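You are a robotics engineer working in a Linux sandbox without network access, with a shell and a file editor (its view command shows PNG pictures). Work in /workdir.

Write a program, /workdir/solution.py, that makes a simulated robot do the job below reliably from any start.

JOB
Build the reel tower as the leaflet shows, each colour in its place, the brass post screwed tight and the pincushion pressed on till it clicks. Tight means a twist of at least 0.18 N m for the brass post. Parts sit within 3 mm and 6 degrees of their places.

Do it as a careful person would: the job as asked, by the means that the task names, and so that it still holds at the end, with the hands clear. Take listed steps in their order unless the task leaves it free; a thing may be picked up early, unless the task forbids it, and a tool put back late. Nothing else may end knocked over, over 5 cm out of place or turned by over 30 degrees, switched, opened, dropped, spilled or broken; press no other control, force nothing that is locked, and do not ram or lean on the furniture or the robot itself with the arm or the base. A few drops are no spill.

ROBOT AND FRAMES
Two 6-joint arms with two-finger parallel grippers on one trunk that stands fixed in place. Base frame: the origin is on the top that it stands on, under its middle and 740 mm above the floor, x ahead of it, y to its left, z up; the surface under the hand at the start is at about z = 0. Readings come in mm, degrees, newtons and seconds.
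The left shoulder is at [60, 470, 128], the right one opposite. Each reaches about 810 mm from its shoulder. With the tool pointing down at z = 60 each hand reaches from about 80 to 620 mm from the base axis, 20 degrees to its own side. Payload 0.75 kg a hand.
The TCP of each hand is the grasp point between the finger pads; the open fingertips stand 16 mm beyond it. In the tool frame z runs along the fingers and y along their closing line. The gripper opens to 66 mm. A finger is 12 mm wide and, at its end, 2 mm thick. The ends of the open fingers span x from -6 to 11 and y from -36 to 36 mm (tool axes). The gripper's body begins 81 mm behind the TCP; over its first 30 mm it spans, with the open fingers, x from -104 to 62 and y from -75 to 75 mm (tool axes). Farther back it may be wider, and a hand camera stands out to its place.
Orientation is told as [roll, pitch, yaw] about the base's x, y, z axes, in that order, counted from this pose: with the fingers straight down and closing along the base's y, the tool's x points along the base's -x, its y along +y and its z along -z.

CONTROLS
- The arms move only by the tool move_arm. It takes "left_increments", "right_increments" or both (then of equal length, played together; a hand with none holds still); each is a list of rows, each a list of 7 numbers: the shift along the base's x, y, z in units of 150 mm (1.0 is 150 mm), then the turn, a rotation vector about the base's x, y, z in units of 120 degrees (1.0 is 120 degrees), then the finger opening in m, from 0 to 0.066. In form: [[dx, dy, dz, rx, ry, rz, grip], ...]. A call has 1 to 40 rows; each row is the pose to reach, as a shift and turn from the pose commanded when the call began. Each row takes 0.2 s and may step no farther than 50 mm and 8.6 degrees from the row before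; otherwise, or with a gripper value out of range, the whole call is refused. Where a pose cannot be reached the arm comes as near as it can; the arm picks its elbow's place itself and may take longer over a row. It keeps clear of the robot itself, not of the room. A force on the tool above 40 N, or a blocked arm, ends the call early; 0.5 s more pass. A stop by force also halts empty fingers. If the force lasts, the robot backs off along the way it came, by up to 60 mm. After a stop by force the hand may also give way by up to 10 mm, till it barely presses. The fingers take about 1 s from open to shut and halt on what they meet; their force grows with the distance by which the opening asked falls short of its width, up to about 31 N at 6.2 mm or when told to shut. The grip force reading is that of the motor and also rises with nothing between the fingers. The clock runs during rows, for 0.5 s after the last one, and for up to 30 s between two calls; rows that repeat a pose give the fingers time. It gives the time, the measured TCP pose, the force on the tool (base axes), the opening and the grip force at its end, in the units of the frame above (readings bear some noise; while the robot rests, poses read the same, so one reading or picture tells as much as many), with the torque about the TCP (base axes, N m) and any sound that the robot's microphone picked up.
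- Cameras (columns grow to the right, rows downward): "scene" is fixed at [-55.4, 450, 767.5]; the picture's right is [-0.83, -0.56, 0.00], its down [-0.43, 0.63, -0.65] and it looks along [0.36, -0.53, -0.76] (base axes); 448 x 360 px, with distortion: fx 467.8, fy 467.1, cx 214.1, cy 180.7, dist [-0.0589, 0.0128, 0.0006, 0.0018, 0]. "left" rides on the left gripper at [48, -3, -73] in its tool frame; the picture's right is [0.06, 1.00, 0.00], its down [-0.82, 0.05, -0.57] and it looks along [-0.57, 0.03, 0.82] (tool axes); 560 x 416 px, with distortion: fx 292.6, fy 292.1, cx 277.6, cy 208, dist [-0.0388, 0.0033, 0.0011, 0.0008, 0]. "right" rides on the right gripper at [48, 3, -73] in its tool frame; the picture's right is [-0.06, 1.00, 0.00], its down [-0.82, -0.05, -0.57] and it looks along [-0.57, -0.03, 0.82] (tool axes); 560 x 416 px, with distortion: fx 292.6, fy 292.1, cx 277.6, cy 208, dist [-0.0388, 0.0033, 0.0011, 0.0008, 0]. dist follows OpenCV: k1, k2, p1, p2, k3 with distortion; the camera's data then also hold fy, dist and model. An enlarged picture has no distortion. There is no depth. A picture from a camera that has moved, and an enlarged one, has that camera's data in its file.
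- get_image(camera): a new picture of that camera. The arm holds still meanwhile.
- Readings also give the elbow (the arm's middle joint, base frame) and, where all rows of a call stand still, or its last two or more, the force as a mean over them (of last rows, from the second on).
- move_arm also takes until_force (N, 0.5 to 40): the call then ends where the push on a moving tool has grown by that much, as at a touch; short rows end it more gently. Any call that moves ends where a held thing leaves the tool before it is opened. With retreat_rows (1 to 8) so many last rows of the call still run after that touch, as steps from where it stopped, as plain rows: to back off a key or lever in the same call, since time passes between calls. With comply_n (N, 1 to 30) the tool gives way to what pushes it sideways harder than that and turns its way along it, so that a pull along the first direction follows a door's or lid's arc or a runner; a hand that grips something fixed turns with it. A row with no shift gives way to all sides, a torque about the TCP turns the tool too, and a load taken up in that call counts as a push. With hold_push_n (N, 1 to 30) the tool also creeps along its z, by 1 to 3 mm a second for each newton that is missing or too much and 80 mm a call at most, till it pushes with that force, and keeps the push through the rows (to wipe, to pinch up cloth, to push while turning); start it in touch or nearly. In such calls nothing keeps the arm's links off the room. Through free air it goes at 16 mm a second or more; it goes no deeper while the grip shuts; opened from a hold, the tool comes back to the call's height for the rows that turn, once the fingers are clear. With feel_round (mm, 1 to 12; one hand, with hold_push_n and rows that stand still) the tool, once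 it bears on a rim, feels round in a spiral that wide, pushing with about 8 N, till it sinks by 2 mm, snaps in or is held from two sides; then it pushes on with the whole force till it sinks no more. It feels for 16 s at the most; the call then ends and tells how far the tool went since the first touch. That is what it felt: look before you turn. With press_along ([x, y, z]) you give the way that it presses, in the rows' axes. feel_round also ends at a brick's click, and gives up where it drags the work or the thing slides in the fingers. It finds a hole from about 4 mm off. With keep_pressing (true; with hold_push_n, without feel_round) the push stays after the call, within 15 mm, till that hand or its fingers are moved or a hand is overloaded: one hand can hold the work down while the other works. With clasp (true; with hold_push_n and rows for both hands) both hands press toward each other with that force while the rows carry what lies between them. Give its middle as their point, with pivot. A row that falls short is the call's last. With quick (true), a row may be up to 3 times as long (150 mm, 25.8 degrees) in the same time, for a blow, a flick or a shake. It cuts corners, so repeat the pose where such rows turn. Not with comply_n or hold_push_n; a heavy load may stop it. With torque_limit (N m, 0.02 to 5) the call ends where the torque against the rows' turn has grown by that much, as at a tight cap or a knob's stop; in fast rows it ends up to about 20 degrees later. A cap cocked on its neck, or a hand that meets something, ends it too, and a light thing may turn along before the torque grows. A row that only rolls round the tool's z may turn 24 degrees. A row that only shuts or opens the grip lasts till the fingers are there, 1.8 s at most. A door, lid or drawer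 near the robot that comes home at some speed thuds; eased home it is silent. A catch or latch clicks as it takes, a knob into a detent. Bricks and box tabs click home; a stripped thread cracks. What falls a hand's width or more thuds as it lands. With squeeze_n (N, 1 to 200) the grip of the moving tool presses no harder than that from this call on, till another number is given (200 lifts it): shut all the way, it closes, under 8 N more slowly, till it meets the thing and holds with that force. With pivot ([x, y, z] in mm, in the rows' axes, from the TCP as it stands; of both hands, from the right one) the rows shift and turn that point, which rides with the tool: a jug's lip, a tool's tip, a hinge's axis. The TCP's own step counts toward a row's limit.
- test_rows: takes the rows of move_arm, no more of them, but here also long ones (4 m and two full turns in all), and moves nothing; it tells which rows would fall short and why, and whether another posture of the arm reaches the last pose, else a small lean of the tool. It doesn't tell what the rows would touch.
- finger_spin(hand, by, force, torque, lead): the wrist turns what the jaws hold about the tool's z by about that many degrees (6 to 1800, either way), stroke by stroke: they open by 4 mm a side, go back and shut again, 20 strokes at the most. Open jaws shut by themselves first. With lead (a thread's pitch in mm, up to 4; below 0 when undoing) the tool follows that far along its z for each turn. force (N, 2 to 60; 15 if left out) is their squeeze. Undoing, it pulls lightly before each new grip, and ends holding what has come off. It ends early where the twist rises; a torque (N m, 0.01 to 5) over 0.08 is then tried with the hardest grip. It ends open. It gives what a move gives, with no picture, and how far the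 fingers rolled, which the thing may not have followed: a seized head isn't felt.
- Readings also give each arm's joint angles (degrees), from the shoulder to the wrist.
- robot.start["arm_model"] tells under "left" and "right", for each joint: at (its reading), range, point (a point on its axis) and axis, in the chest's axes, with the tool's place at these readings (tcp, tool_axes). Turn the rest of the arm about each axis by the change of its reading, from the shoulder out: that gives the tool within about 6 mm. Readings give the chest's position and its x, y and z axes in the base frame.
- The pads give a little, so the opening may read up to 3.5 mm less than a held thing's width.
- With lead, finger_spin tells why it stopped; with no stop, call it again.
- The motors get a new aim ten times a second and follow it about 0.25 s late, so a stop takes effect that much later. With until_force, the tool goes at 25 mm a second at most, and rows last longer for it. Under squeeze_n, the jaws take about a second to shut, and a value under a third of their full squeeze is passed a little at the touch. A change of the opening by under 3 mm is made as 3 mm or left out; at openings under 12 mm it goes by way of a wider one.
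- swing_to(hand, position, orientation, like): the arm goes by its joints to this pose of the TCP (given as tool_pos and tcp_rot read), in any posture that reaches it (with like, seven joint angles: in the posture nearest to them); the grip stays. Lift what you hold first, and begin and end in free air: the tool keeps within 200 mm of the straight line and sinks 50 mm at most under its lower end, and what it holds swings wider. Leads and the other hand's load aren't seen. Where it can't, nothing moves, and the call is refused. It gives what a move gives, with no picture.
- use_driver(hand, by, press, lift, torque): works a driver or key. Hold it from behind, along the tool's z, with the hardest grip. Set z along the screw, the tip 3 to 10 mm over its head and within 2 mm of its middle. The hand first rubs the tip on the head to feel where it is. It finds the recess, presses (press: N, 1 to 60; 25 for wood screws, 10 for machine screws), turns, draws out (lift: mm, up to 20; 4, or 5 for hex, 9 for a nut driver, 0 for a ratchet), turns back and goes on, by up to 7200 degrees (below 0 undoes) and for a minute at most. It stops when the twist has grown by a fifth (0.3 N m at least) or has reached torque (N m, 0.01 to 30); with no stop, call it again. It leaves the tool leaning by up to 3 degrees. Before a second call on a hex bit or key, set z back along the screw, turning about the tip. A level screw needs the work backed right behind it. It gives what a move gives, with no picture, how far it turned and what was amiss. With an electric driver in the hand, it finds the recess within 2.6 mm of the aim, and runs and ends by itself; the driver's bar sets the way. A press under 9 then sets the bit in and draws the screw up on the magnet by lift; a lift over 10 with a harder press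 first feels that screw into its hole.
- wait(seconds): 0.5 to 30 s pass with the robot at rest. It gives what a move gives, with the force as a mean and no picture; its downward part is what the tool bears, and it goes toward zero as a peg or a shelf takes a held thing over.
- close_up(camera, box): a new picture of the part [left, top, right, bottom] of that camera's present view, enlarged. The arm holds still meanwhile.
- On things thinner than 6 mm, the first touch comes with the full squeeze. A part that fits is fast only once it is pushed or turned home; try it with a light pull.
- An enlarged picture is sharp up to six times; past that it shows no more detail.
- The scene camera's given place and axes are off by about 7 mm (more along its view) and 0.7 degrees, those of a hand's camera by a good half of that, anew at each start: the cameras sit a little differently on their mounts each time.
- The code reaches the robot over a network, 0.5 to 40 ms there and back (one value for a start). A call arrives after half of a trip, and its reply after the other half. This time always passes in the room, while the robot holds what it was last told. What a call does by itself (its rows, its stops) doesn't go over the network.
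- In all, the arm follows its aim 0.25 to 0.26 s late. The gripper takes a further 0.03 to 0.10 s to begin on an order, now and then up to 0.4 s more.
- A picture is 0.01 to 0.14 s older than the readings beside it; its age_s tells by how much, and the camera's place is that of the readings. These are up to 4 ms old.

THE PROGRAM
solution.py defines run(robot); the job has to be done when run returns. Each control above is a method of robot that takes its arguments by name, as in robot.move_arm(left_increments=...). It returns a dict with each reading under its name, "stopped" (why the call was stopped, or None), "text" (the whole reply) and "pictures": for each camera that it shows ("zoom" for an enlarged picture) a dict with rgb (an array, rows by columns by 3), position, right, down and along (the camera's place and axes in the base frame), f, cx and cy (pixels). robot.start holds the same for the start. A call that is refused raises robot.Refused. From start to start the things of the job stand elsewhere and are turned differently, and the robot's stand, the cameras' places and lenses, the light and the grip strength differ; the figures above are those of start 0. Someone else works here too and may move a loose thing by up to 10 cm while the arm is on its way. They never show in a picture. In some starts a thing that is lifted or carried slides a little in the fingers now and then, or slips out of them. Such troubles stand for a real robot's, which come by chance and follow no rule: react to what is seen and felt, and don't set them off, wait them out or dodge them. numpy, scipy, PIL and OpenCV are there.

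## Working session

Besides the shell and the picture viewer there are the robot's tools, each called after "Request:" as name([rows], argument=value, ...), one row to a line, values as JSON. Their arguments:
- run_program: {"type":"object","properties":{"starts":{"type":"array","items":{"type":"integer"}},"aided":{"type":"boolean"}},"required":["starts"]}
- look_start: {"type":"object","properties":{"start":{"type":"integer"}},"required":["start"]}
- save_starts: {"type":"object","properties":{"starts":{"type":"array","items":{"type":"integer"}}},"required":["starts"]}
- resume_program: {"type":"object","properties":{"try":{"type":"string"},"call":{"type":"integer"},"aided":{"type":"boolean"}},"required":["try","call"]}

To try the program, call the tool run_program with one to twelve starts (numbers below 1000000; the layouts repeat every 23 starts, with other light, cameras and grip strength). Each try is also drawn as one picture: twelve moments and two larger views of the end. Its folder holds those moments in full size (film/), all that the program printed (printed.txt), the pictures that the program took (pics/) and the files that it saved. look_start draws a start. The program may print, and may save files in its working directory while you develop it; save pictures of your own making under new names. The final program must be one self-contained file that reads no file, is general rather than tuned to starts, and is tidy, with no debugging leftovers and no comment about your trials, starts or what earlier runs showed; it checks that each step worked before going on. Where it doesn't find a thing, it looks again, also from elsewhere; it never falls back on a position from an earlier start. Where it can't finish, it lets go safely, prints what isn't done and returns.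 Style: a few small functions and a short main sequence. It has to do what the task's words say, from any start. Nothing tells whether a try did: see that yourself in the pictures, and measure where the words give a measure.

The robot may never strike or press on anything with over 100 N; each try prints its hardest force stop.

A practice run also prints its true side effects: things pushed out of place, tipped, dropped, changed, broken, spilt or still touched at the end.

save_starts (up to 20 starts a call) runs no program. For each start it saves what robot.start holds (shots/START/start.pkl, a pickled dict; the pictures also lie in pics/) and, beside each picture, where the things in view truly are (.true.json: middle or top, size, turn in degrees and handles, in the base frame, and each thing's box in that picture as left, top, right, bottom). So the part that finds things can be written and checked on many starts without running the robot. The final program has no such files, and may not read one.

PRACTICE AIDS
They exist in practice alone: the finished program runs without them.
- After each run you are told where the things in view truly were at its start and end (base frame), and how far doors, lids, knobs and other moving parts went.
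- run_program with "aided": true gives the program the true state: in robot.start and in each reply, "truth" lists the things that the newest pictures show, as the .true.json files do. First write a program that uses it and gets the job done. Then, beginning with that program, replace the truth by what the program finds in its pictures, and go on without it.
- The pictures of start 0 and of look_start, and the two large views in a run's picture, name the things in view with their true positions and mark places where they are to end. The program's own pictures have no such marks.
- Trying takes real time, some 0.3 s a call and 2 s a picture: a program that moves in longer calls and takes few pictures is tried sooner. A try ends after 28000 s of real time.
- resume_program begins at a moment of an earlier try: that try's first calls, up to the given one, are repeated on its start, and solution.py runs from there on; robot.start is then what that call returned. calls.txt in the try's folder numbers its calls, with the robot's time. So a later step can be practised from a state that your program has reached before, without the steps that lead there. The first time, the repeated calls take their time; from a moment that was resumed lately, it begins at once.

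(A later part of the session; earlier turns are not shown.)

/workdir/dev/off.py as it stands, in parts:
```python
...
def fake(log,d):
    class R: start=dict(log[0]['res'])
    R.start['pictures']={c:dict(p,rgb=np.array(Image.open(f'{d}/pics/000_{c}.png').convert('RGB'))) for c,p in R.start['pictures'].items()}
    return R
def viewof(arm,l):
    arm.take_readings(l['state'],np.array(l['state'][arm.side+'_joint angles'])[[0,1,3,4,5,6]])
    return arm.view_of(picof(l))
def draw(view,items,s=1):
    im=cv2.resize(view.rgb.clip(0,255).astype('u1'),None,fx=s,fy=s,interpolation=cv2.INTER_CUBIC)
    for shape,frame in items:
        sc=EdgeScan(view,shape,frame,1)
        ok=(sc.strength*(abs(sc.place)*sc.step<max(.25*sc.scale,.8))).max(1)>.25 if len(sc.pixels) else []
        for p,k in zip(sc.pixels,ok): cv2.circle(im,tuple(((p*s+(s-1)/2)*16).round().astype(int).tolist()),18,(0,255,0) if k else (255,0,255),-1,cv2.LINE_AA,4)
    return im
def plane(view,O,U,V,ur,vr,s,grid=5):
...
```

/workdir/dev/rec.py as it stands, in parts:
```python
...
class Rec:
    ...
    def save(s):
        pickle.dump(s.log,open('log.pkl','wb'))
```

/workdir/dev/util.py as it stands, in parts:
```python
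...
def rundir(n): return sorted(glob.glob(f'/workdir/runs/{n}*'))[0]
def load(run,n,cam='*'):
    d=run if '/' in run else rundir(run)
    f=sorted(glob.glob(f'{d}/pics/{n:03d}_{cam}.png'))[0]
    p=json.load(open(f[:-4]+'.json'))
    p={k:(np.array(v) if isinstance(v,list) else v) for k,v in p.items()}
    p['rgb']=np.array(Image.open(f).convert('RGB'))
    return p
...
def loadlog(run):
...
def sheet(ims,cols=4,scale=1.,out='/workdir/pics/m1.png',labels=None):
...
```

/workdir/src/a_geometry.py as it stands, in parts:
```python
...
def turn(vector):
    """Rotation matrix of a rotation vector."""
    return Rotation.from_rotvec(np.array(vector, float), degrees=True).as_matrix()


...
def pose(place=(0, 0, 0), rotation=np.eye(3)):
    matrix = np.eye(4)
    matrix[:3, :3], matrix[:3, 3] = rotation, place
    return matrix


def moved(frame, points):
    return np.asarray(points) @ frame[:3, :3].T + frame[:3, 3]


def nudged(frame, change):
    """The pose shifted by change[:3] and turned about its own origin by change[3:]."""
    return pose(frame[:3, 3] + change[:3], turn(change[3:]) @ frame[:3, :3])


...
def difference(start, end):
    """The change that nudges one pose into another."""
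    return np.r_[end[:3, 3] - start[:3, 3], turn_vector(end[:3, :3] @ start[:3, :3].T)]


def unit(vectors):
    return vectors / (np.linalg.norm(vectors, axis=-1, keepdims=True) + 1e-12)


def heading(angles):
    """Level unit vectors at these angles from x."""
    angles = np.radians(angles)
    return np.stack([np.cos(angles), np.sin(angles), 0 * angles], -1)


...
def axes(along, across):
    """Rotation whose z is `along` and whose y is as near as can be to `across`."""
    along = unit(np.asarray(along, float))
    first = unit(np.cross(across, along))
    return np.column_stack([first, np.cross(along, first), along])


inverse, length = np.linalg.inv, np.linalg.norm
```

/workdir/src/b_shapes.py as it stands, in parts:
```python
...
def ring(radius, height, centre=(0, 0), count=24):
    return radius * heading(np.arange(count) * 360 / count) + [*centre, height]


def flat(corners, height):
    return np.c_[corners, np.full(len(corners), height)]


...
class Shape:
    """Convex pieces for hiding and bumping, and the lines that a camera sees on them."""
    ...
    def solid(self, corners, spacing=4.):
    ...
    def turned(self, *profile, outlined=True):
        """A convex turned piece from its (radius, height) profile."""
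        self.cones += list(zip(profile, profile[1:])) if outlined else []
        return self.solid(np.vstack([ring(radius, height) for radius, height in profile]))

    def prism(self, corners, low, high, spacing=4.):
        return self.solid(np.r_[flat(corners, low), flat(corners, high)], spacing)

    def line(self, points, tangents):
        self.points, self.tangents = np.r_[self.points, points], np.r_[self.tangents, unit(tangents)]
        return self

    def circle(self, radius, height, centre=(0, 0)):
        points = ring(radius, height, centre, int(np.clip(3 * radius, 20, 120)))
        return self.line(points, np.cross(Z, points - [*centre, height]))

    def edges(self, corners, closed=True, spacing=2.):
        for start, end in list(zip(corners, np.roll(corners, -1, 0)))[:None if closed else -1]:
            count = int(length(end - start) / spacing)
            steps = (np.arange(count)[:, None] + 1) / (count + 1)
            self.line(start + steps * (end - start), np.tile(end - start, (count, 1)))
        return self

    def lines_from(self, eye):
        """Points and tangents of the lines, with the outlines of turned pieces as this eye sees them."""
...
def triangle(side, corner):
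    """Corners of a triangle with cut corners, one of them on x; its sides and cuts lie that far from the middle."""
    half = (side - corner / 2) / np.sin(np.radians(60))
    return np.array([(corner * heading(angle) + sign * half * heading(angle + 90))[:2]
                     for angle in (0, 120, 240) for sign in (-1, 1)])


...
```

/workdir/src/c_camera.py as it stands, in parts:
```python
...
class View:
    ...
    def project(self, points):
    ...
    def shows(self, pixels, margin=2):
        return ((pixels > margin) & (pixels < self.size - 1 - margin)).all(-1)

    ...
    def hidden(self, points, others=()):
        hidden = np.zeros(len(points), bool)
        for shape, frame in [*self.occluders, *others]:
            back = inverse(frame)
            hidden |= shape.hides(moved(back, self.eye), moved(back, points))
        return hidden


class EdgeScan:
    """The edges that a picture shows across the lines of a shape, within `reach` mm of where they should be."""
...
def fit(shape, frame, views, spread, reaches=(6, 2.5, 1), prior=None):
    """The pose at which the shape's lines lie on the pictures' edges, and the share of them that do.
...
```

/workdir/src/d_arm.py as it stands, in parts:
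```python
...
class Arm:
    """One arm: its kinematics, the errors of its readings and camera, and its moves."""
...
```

View /workdir/pics/m1.png

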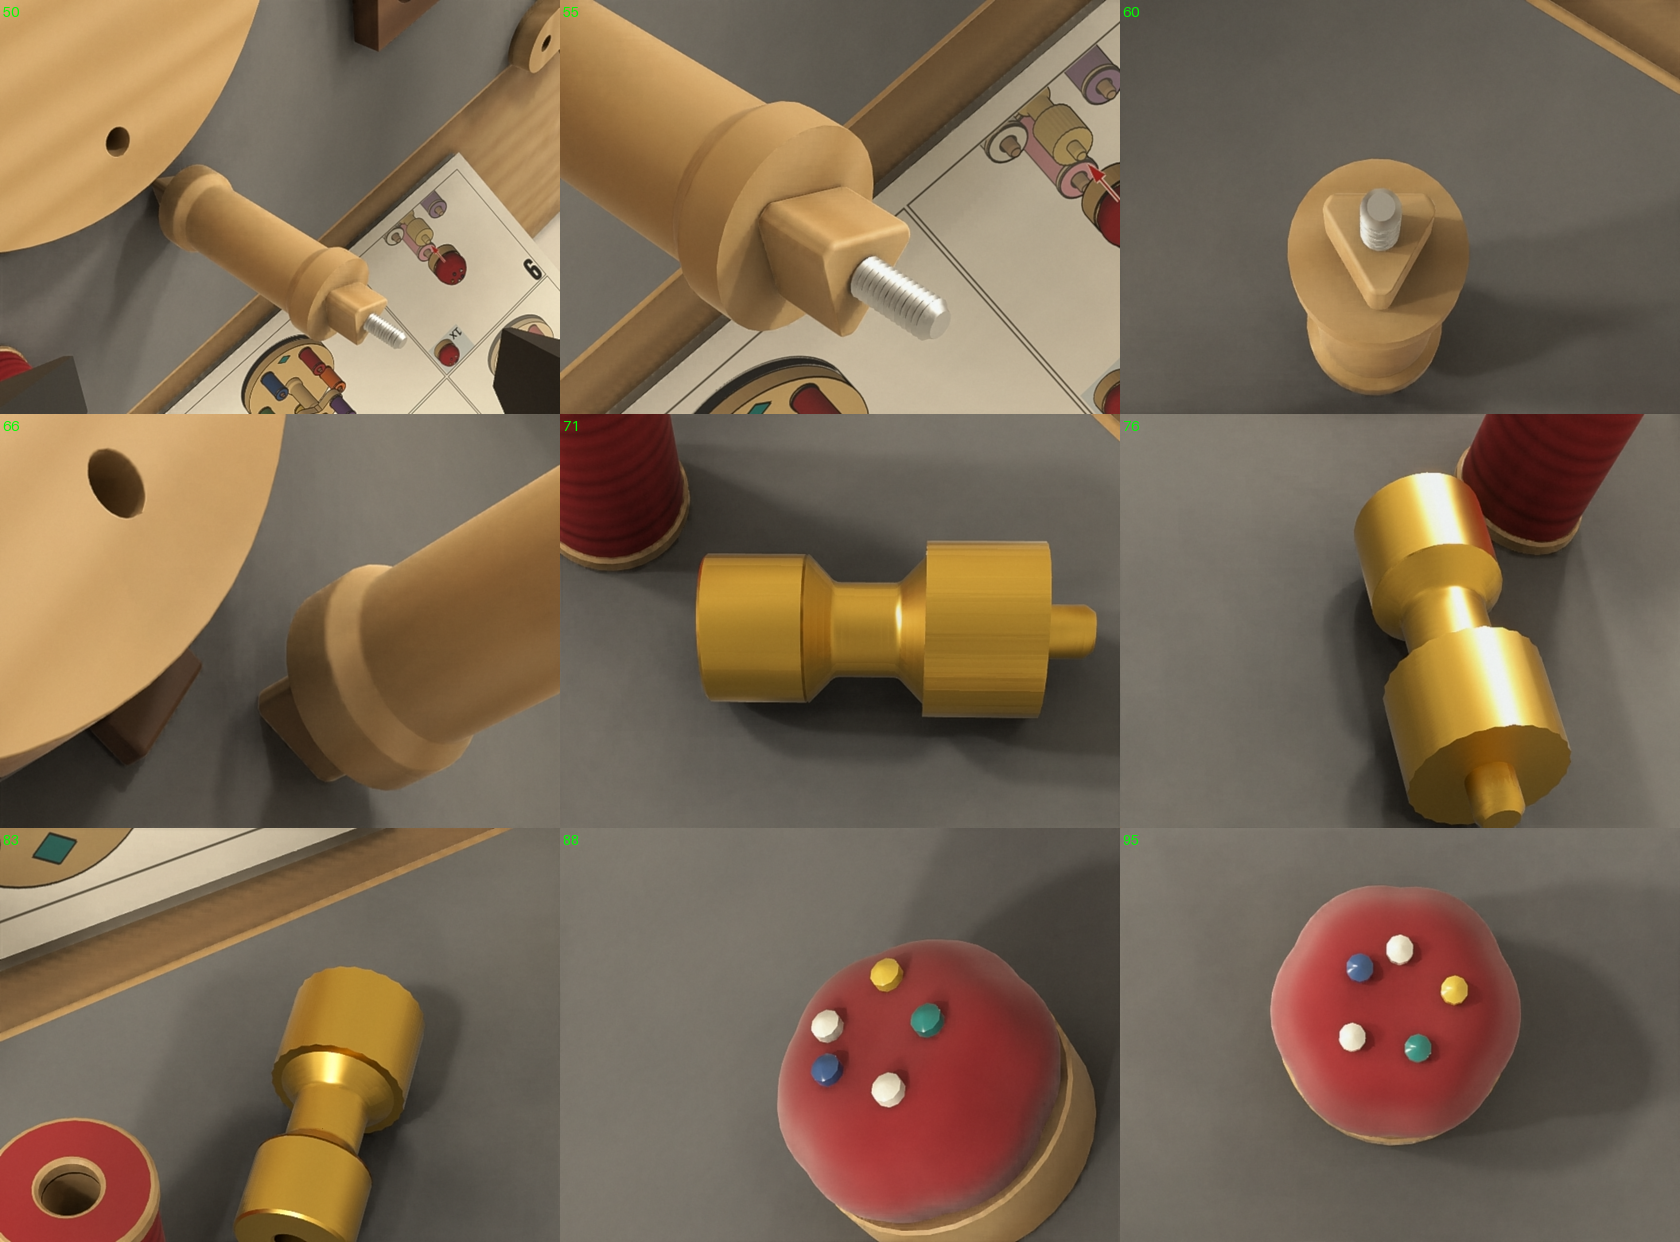

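View /workdir/pics/m2.png

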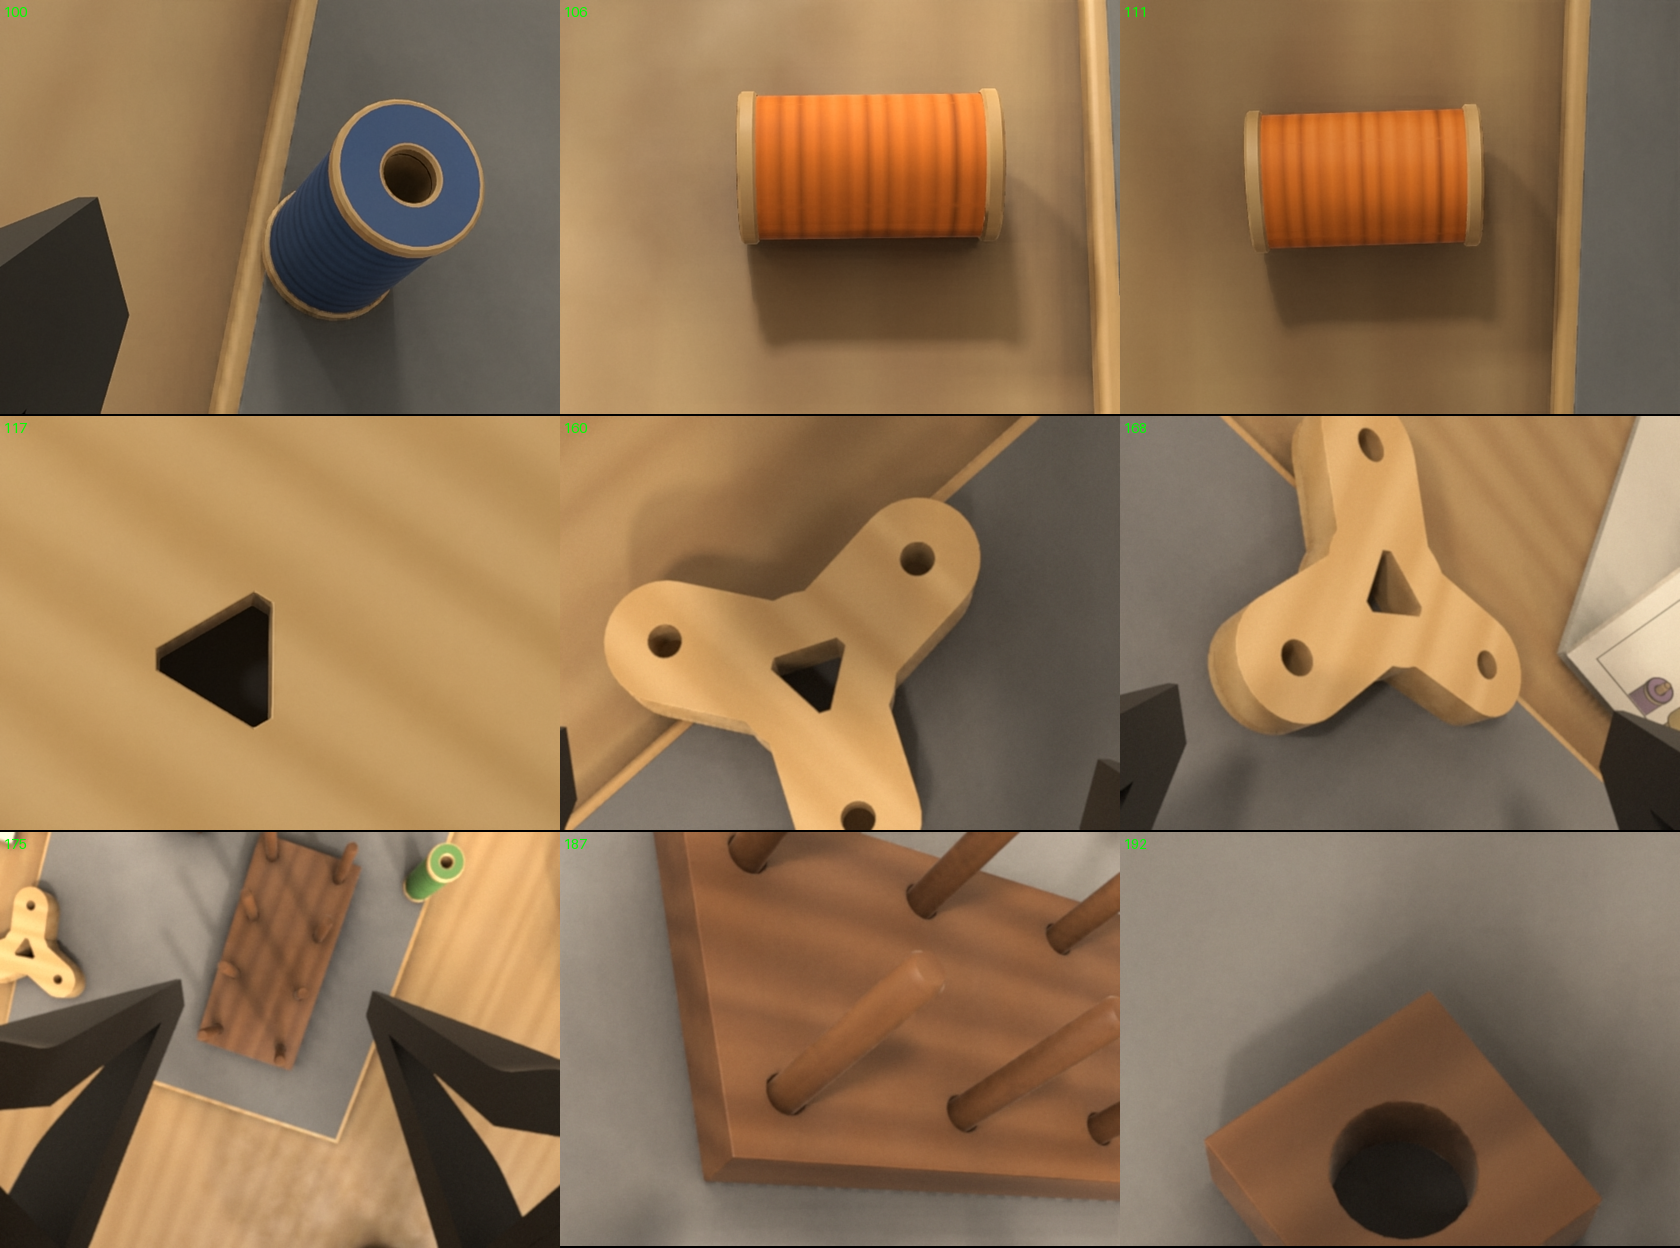

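```bash
cd /workdir && cat > dev/g2.py <<'EOF'
exec(open('dev/off.py').read())
log=loadlog('009');R=fake(log,rundir('009'));arms={s:Arm(R,s) for s in('left','right')};L={l['n']:l for l in log}
E=pickle.load(open('dev/err009.pkl','rb'))
for s in arms: arms[s].errors=E[s]
def V(n): return viewof(arms[L[n]['args']['camera']],L[n])
def side(n,O,A,ur,vr,s):
    v=V(n);O=np.array(O,float);U=unit(np.cross(v.eye-O,A));return plane(v,O,-U,np.array(A,float),ur,vr,s)
EOF
python3 -c "
exec(open('dev/g2.py').read())
ims=[side(50,[414,-98,9],Z,(-25,25),(-15,135),6),side(55,[414,-98,9],Z,(-25,25),(60,135),12),side(66,[414,-98,9],Z,(-25,25),(-15,60),12)]
from PIL import Image
W=np.concatenate([np.pad(i,((0,900-len(i)),(0,0),(0,0))) for i in ims],1);Image.fromarray(W).save('pics/m1.png')
"; cat shots/0/pics/000_scene.true.json | head -c 3000
```

```text
{"time_s": 0.0, "things": [{"name": "reel peg", "centre": [255.0, 200.0, 40.0], "size": [8.0, 8.0, 62.0], "yaw": -90.0, "tilt": 0, "foot_top_z": [9.0, 71.0], "box": [145, 270, 153, 287]}, {"name": "silk reel", "centre": [428.0, -194.0, 31.0], "size": [26.0, 26.0, 44.0], "yaw": -130.0, "tilt": 0, "foot_top_z": [9.0, 53.0], "box": [194, 108, 206, 129]}, {"name": "reel peg", "centre": [255.0, 152.0, 40.0], "size": [8.0, 8.0, 62.0], "yaw": -90.0, "tilt": 0, "foot_top_z": [9.0, 71.0], "box": [163, 250, 170, 268]}, {"name": "silk reel", "centre": [136.0, -147.0, 13.0], "size": [26.0, 26.0, 44.0], "yaw": -88.0, "tilt": 90, "foot_top_z": [-3.0, 29.0], "box": [290, 182, 315, 202]}, {"name": "reel peg", "centre": [255.0, 104.0, 40.0], "size": [8.0, 8.0, 62.0], "yaw": -90.0, "tilt": 0, "foot_top_z": [9.0, 71.0], "box": [180, 231, 185, 249]}, {"name": "silk reel", "centre": [483.0, -383.0, 31.0], "size": [26.0, 26.0, 44.0], "yaw": 60.0, "tilt": 0, "foot_top_z":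 [9.0, 53.0], "box": [221, 60, 231, 80]}, {"name": "reel peg", "centre": [255.0, 56.0, 40.0], "size": [8.0, 8.0, 62.0], "yaw": -90.0, "tilt": 0, "foot_top_z": [9.0, 71.0], "box": [195, 213, 200, 231]}, {"name": "silk reel", "centre": [189.0, 34.0, 31.0], "size": [26.0, 26.0, 44.0], "yaw": 8.0, "tilt": 0, "foot_top_z": [9.0, 53.0], "box": [226, 223, 241, 248]}, {"name": "reel peg", "centre": [310.0, 200.0, 40.0], "size": [8.0, 8.0, 62.0], "yaw": -90.0, "tilt": 0, "foot_top_z": [9.0, 71.0], "box": [120, 254, 129, 272]}, {"name": "silk reel", "centre": [190.0, -312.0, 31.0], "size": [26.0, 26.0, 44.0], "yaw": -91.0, "tilt": 0, "foot_top_z": [9.0, 53.0], "box": [309, 118, 324, 141]}, {"name": "reel peg", "centre": [310.0, 152.0, 40.0], "size": [8.0, 8.0, 62.0], "yaw": -90.0, "tilt": 0, "foot_top_z": [9.0, 71.0], "box": [138, 235, 146, 253]}, {"name": "silk reel", "centre": [356.0, -478.0, 31.0], "size": [26.0, 26.0, 44.0], "yaw": 115.0, "tilt": 0, "foot_top_z": [9.0, 53.0], "box": [281, 59, 293, 78]}, {"name": "reel peg", "centre": [310.0, 104.0, 40.0], "size": [8.0, 8.0, 62.0], "yaw": -90.0, "tilt": 0, "foot_top_z": [9.0, 71.0], "box": [155, 217, 162, 235]}, {"name": "silk reel", "centre": [253.0, -505.0, 31.0], "size": [26.0, 26.0, 44.0], "yaw": -154.0, "tilt": 0, "foot_top_z": [9.0, 53.0], "box": [321, 66, 335, 87]}, {"name": "reel peg", "centre": [310.0, 56.0, 40.0], "size": [8.0, 8.0, 62.0], "yaw": -90.0, "tilt": 0, "foot_top_z": [9.0, 71.0], "box": [171, 200, 177, 218]}, {"name": "silk reel", "centre": [427.0, -338.0, 31.0], "size": [26.0, 26.0, 44.0], "yaw": -175.0, "tilt": 0, "foot_top_z": [9.0, 53.0], "box": [230, 76, 241, 97]}]}
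```

View /workdir/pics/m1.png

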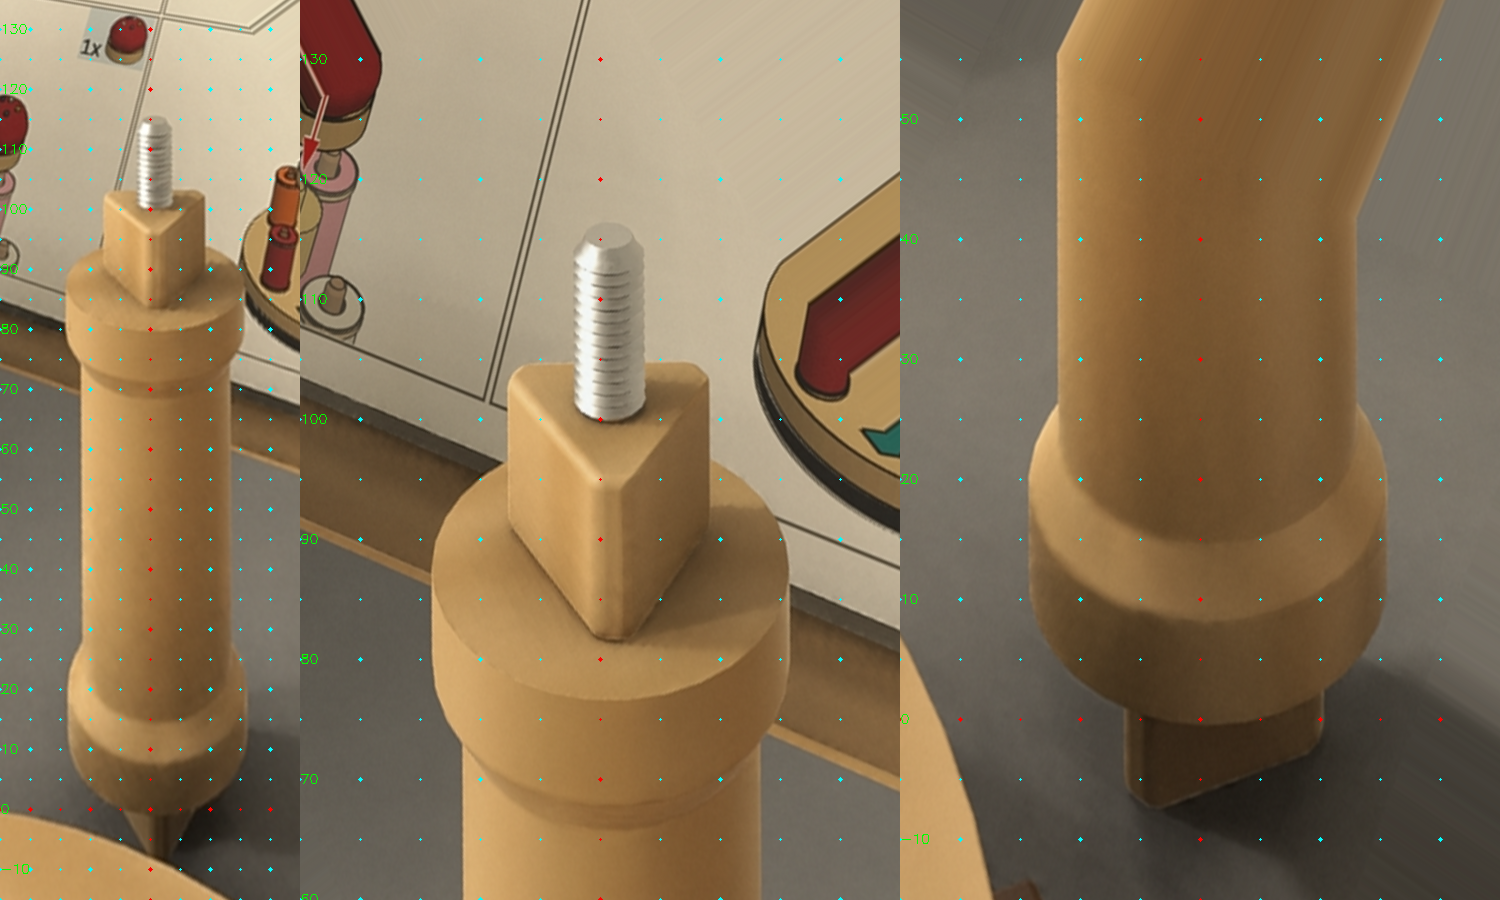

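```bash
cd /workdir && python3 -c "
exec(open('dev/g2.py').read())
A=heading(136)
ims=[side(71,[443,-248,22],-A,(-20,20),(-37,37),12),side(88,[307,-411,9],Z,(-25,25),(-22,53),12),side(111,[136,-147,13],heading(-88),(-18,18),(-30,30),15)]
from PIL import Image
W=np.concatenate([np.pad(i,((0,900-len(i)),(0,0),(0,0))) for i in ims],1);Image.fromarray(W).save('pics/m1.png')
ims=[plane(V(160),np.array([487,179,23.]),X,Y,(-56,56),(-56,56),8),plane(V(175),np.array([282.5,128,21.]),X,Y,(-56,56),(-112,112),4)]
W=np.concatenate([np.pad(i,((0,900-len(i)),(0,0),(0,0))) for i in ims],1);Image.fromarray(W).save('pics/m2.png')
"; grep -h -i -A3 "pincushion\|brass post\|upper tier\|column" runs/009*/printed.txt | head -20
```

```text
(no output)
```

View /workdir/pics/m1.png

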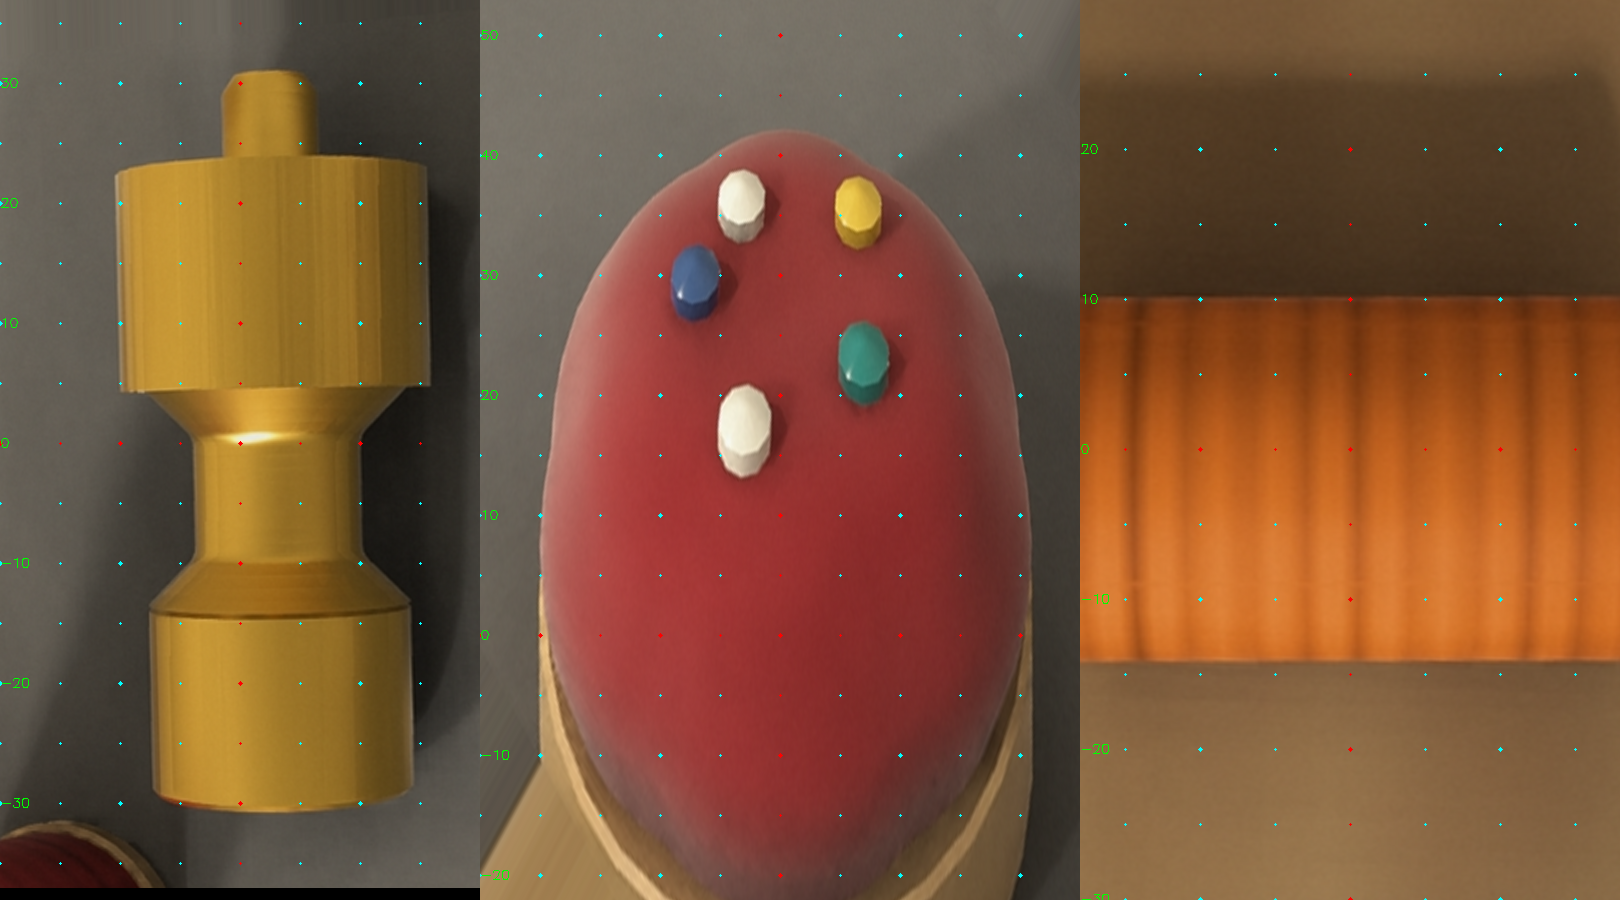

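View /workdir/pics/m2.png

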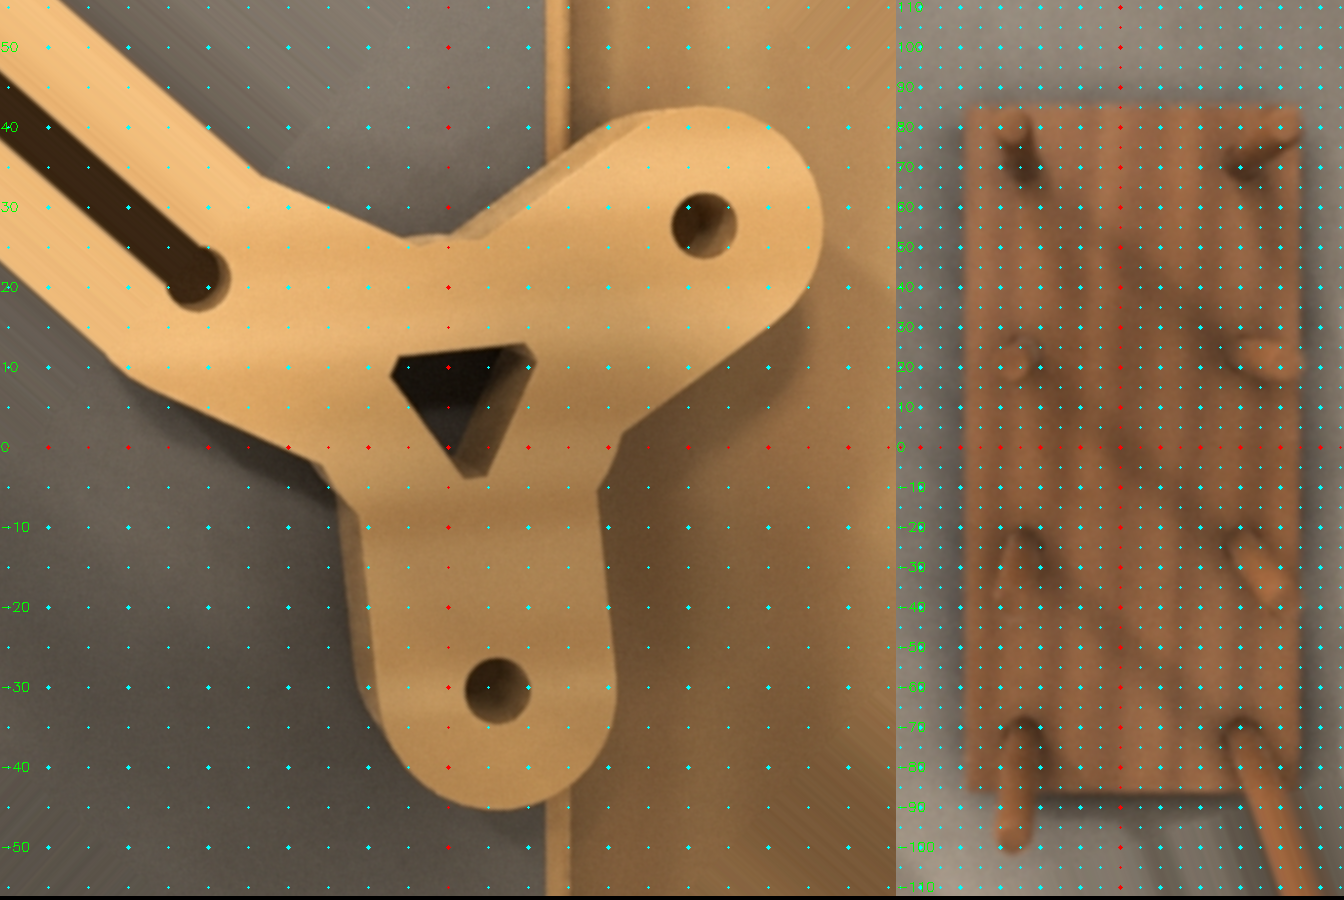

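```bash
cd /workdir && cat > dev/pfit.py <<'EOF'
exec(open('dev/g2.py').read())
def pfit(make,p,views,F,spread,fixed=(),iters=6,reach=1.5):
    p=dict(p);names=[k for k in p if k not in fixed];p0=dict(p)
    Fs=[fit(make(**p),F,[v],spread,(10,4,1.5))[0] for v in views]
    for it in range(iters):
        sh=make(**p);A=[];b=[]
        pert=[make(**{**p,k:p[k]+1e-3}) for k in names]
        for i,v in enumerate(views):
            T=Fs[i];sc=EdgeScan(v,sh,T,reach)
            eye=moved(inverse(T),v.eye);P=moved(T,sh.lines_from(eye)[0]);seen=v.shows(v.project(P))&~v.hidden(P,[(sh,T)])
            w=sc.strength*np.exp(-.5*(sc.place*sc.step/sc.scale/(.6 if it<2 else .3))**2);c=w.argmax(1);r=np.arange(len(c))
            J=np.zeros((len(c),len(names)+6*len(views)))
            for k,s2 in enumerate(pert):
                Q=s2.lines_from(eye)[0]
                if len(Q)==len(P): J[:,k]=((v.project(moved(T,Q)[seen])-sc.pixels)*sc.across).sum(1)/1e-3/sc.step
            J[:,len(names)+6*i:len(names)+6*i+6]=sc.slopes
            ww=np.sqrt(w[r,c])*sc.step/sc.scale/.15
            A.append(J*ww[:,None]);b.append(sc.place[r,c]*ww)
            Pr=np.zeros((6,J.shape[1]));Pr[:,len(names)+6*i:len(names)+6*i+6]=np.diag(1/np.array(spread));A.append(Pr);b.append(-difference(F,T)/np.array(spread))
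        A.append(np.eye(len(names),J.shape[1]));b.append(np.array([p0[k]-p[k] for k in names]))
        x=np.linalg.lstsq(np.vstack(A),np.concatenate(b),rcond=None)[0]
        for k,n in enumerate(names): p[n]+=x[k]
        Fs=[nudged(T,x[len(names)+6*i:len(names)+6*i+6]) for i,T in enumerate(Fs)]
    print({k:round(float(v),2) for k,v in p.items()})
    for T in Fs: print('  ',T[:3,3],difference(F,T))
    sh=make(**p)
    return [draw(v,[(sh,T)]) for v,T in zip(views,Fs)]
def column(R=15.,r=12.5,a=12.2,b=20.,c=24.1,d=76.,e=80.1,f=88.,g=101.5,s=5.8,k=9.5,rs=3.,top=115):
    sh=Shape().turned((R,a),(R,b),(r,c)).turned((r,c),(r,d)).turned((r,d),(R,e),(R,f)).turned((rs,g),(rs,top-1.2),(2,top))
    for x,z in[(R,a),(R,b),(r,c),(R,e),(R,f),(2,top)]: sh.circle(x,z)
    t=triangle(s,k)
    sh.prism(t,0,a).prism(t,f,g).edges(flat(t,f)).edges(flat(t,g-.3)).edges(flat(t,.3))
    for q in t: sh.edges(np.array([[*q,f],[*q,g]]),False).edges(np.array([[*q,0],[*q,a]]),False)
    return sh
def post(r=11.,w=7.,R=13.,s=4.,a=16.1,b=20.,c=30.1,d=34.,e=52.1,top=60,h=3.):
    sh=Shape().turned((r,0),(r,a),(w,b)).turned((w,b),(w,c)).turned((w,c),(r,d)).turned((R,d),(R,e)).turned((s,e),(s,top-1),(s-1,top))
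    for x,z in[(r,0),(r,a),(w,b),(w,c),(R,d),(R,e),(s-1,top),(h,0)]: sh.circle(x,z)
    return sh
def reel(R=13.,r=12.2,f=2.8,o=11.8,i=5.6,b=4.5,H=22):
    sh=Shape().turned((r,f-H),(r,H-f))
    for s in(1,-1):
        sh.turned((R,s*(H-f)),(R,s*H)).circle(R,s*(H-.4)).circle(o,s*H).circle(i,s*H).circle(r+.05,s*(H-f))
    return sh
def tier(w=15.,L=37.,hub=20.,h=4.,s=6.2,k=10.2,T=14):
    sh=Shape().turned((hub,-T),(hub,0),outlined=False)
    for a in(0,120,240):
        u,v=heading(a),heading(a+90);arc=L*u+w*heading(a+np.linspace(-90,90,13));root=np.sqrt(hub**2-w*w)*u
        sh.prism(np.r_[[root-w*v],arc,[root+w*v]][:,:2],-T,0)
        for z in(0,-T):
            sh.line(arc+z*Z,np.cross(Z,arc-L*u))
            for g in(1,-1): sh.edges(np.array([root+g*w*v,L*u+g*w*v])+z*Z,False)
        sh.circle(h,0,(L*u)[:2])
    return sh.edges(flat(triangle(s,k),0))
def cushion(R=20.3,a=9.,r=19.8,b=14.,c=20.,d=26.,r2=17.6,r3=11.5,top=29.5):
    sh=Shape().turned((R,0),(R,a)).turned((r,a),(r,b),(r2,c),(r3,d),(2,top)).circle(R,0).circle(R,a)
    return sh
def rack(w=42.,l=86.,T=12.,hr=4.5,pr=4.):
    sh=Shape();c=np.array([(w,l),(-w,l),(-w,-l),(w,-l)]);sh.prism(c,-T,0).edges(flat(c,0)).edges(flat(c,-T))
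    for x in(-27.5,27.5):
        for y in(-72,-24,24,72): sh.circle(hr,0,(x,y)); sh.solid(np.r_[ring(pr,0,(x,y)),ring(pr,50,(x,y))])
    return sh
import inspect
def dflt(f): return {k:v.default for k,v in inspect.signature(f).parameters.items()}
EOF
cat > dev/g3.py <<'EOF'
exec(open('dev/pfit.py').read())
ims=[]
ims+=pfit(column,dflt(column),[V(n) for n in(50,55,60,66)],pose([414,-98,9],turn(Z*-29)),[2,2,1,.5,.5,6],('top',))
ims+=pfit(post,dflt(post),[V(n) for n in(71,76,83)],pose(np.array([443,-248,21.5])+30*heading(136),axes(-heading(136),Z)),[3,3,2,3,3,3],('top',))
ims+=pfit(reel,dflt(reel),[V(100)],pose([190,-312,31]),[3,3,.3,.3,.3,.1],('H','R'))
ims+=pfit(reel,dflt(reel),[V(106),V(111)],pose([136,-147,13],axes(heading(-88),Z)),[3,3,1,.3,.3,3],('H',))
ims+=pfit(tier,dflt(tier),[V(160),V(168)],pose([489,185,23],turn(Z*-85)),[3,3,1,1,1,3],('T',))
ims+=pfit(cushion,dflt(cushion),[V(88),V(95)],pose([307,-411,9]),[2,2,.3,.3,.3,.1],('b','c','d'))
ims+=pfit(rack,dflt(rack),[V(175),V(182),V(187)],pose([282.5,128,21]),[3,3,2,1,1,1],('pr',))
sheet(ims[:9],3);sheet(ims[9:],3,out='pics/m2.png')
EOF
python3 dev/g3.py
```

```text
{'R': 14.87, 'r': 12.42, 'a': 13.17, 'b': 21.19, 'c': 25.26, 'd': 76.33, 'e': 80.25, 'f': 88.16, 'g': 101.54, 's': 5.76, 'k': 9.34, 'rs': 2.91, 'top': 115.0}
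   [415.55 -98.36   8.41] [ 1.55 -0.36 -0.59 -0.15 -0.1   1.44]
   [415.16 -98.64   8.87] [ 1.16 -0.64 -0.13 -0.19  0.02  1.33]
   [414.35 -99.3    8.44] [ 0.35 -1.3  -0.56  0.23 -0.11 -0.99]
   [414.63 -98.1    8.33] [ 0.63 -0.1  -0.67 -0.06 -0.15 -3.51]
{'r': 11.07, 'w': 7.12, 'R': 13.03, 's': 3.97, 'a': 15.78, 'b': 19.99, 'c': 30.21, 'd': 33.89, 'e': 51.99, 'top': 60.0, 'h': 3.88}
   [ 421.23 -228.59   16.69] [-0.18 -1.43 -4.81 -2.49 -2.59 -0.68]
   [ 420.07 -226.22   17.12] [-1.35  0.94 -4.38 -2.23 -2.29 -0.53]
   [ 421.62 -230.44   15.86] [ 0.2  -3.28 -5.64 -3.09 -3.2  -0.67]
{'R': 13.0, 'r': 12.12, 'f': 2.98, 'o': 11.87, 'i': 5.4, 'b': 4.5, 'H': 22.0}
   [ 189.43 -310.43   30.37] [-0.57  1.57 -0.63  0.16 -0.14  0.  ]
{'R': 13.12, 'r': 12.66, 'f': 3.26, 'o': 11.83, 'i': 5.69, 'b': 4.5, 'H': 22.0}
   [ 137.83 -141.32   13.41] [1.83 5.68 0.41 0.05 0.   1.21]
   [ 137.19 -149.42   12.31] [ 1.19 -2.42 -0.69 -0.13 -0.    0.07]
{'w': 15.1, 'L': 37.01, 'hub': 20.0, 'h': 4.07, 's': 6.13, 'k': 9.96, 'T': 14.0}
   [489.74 184.87  21.59] [ 0.74 -0.13 -1.41  0.08  0.25  1.02]
   [491.16 184.23  22.57] [ 2.16 -0.77 -0.43 -0.2  -0.09  0.76]
{'R': 20.17, 'a': 9.25, 'r': 20.14, 'b': 14.0, 'c': 20.0, 'd': 26.0, 'r2': 17.11, 'r3': 11.5, 'top': 29.5}
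   [ 306.61 -411.42    9.15] [-0.39 -0.42  0.15 -0.11  0.01  0.  ]
   [ 304.57 -411.56    8.86] [-2.43 -0.56 -0.14  0.22 -0.32  0.  ]
{'w': 42.08, 'l': 86.56, 'T': 12.99, 'hr': 4.59, 'pr': 4.0}
   [285.5  127.36  19.26] [ 3.   -0.64 -1.74  0.12 -0.19  0.01]
   [287.79 128.09  20.44] [ 5.29  0.09 -0.56 -0.43 -0.61 -0.19]
   [286.75 126.07  21.92] [ 4.25 -1.93  0.92 -0.02  0.13 -0.3 ]
```

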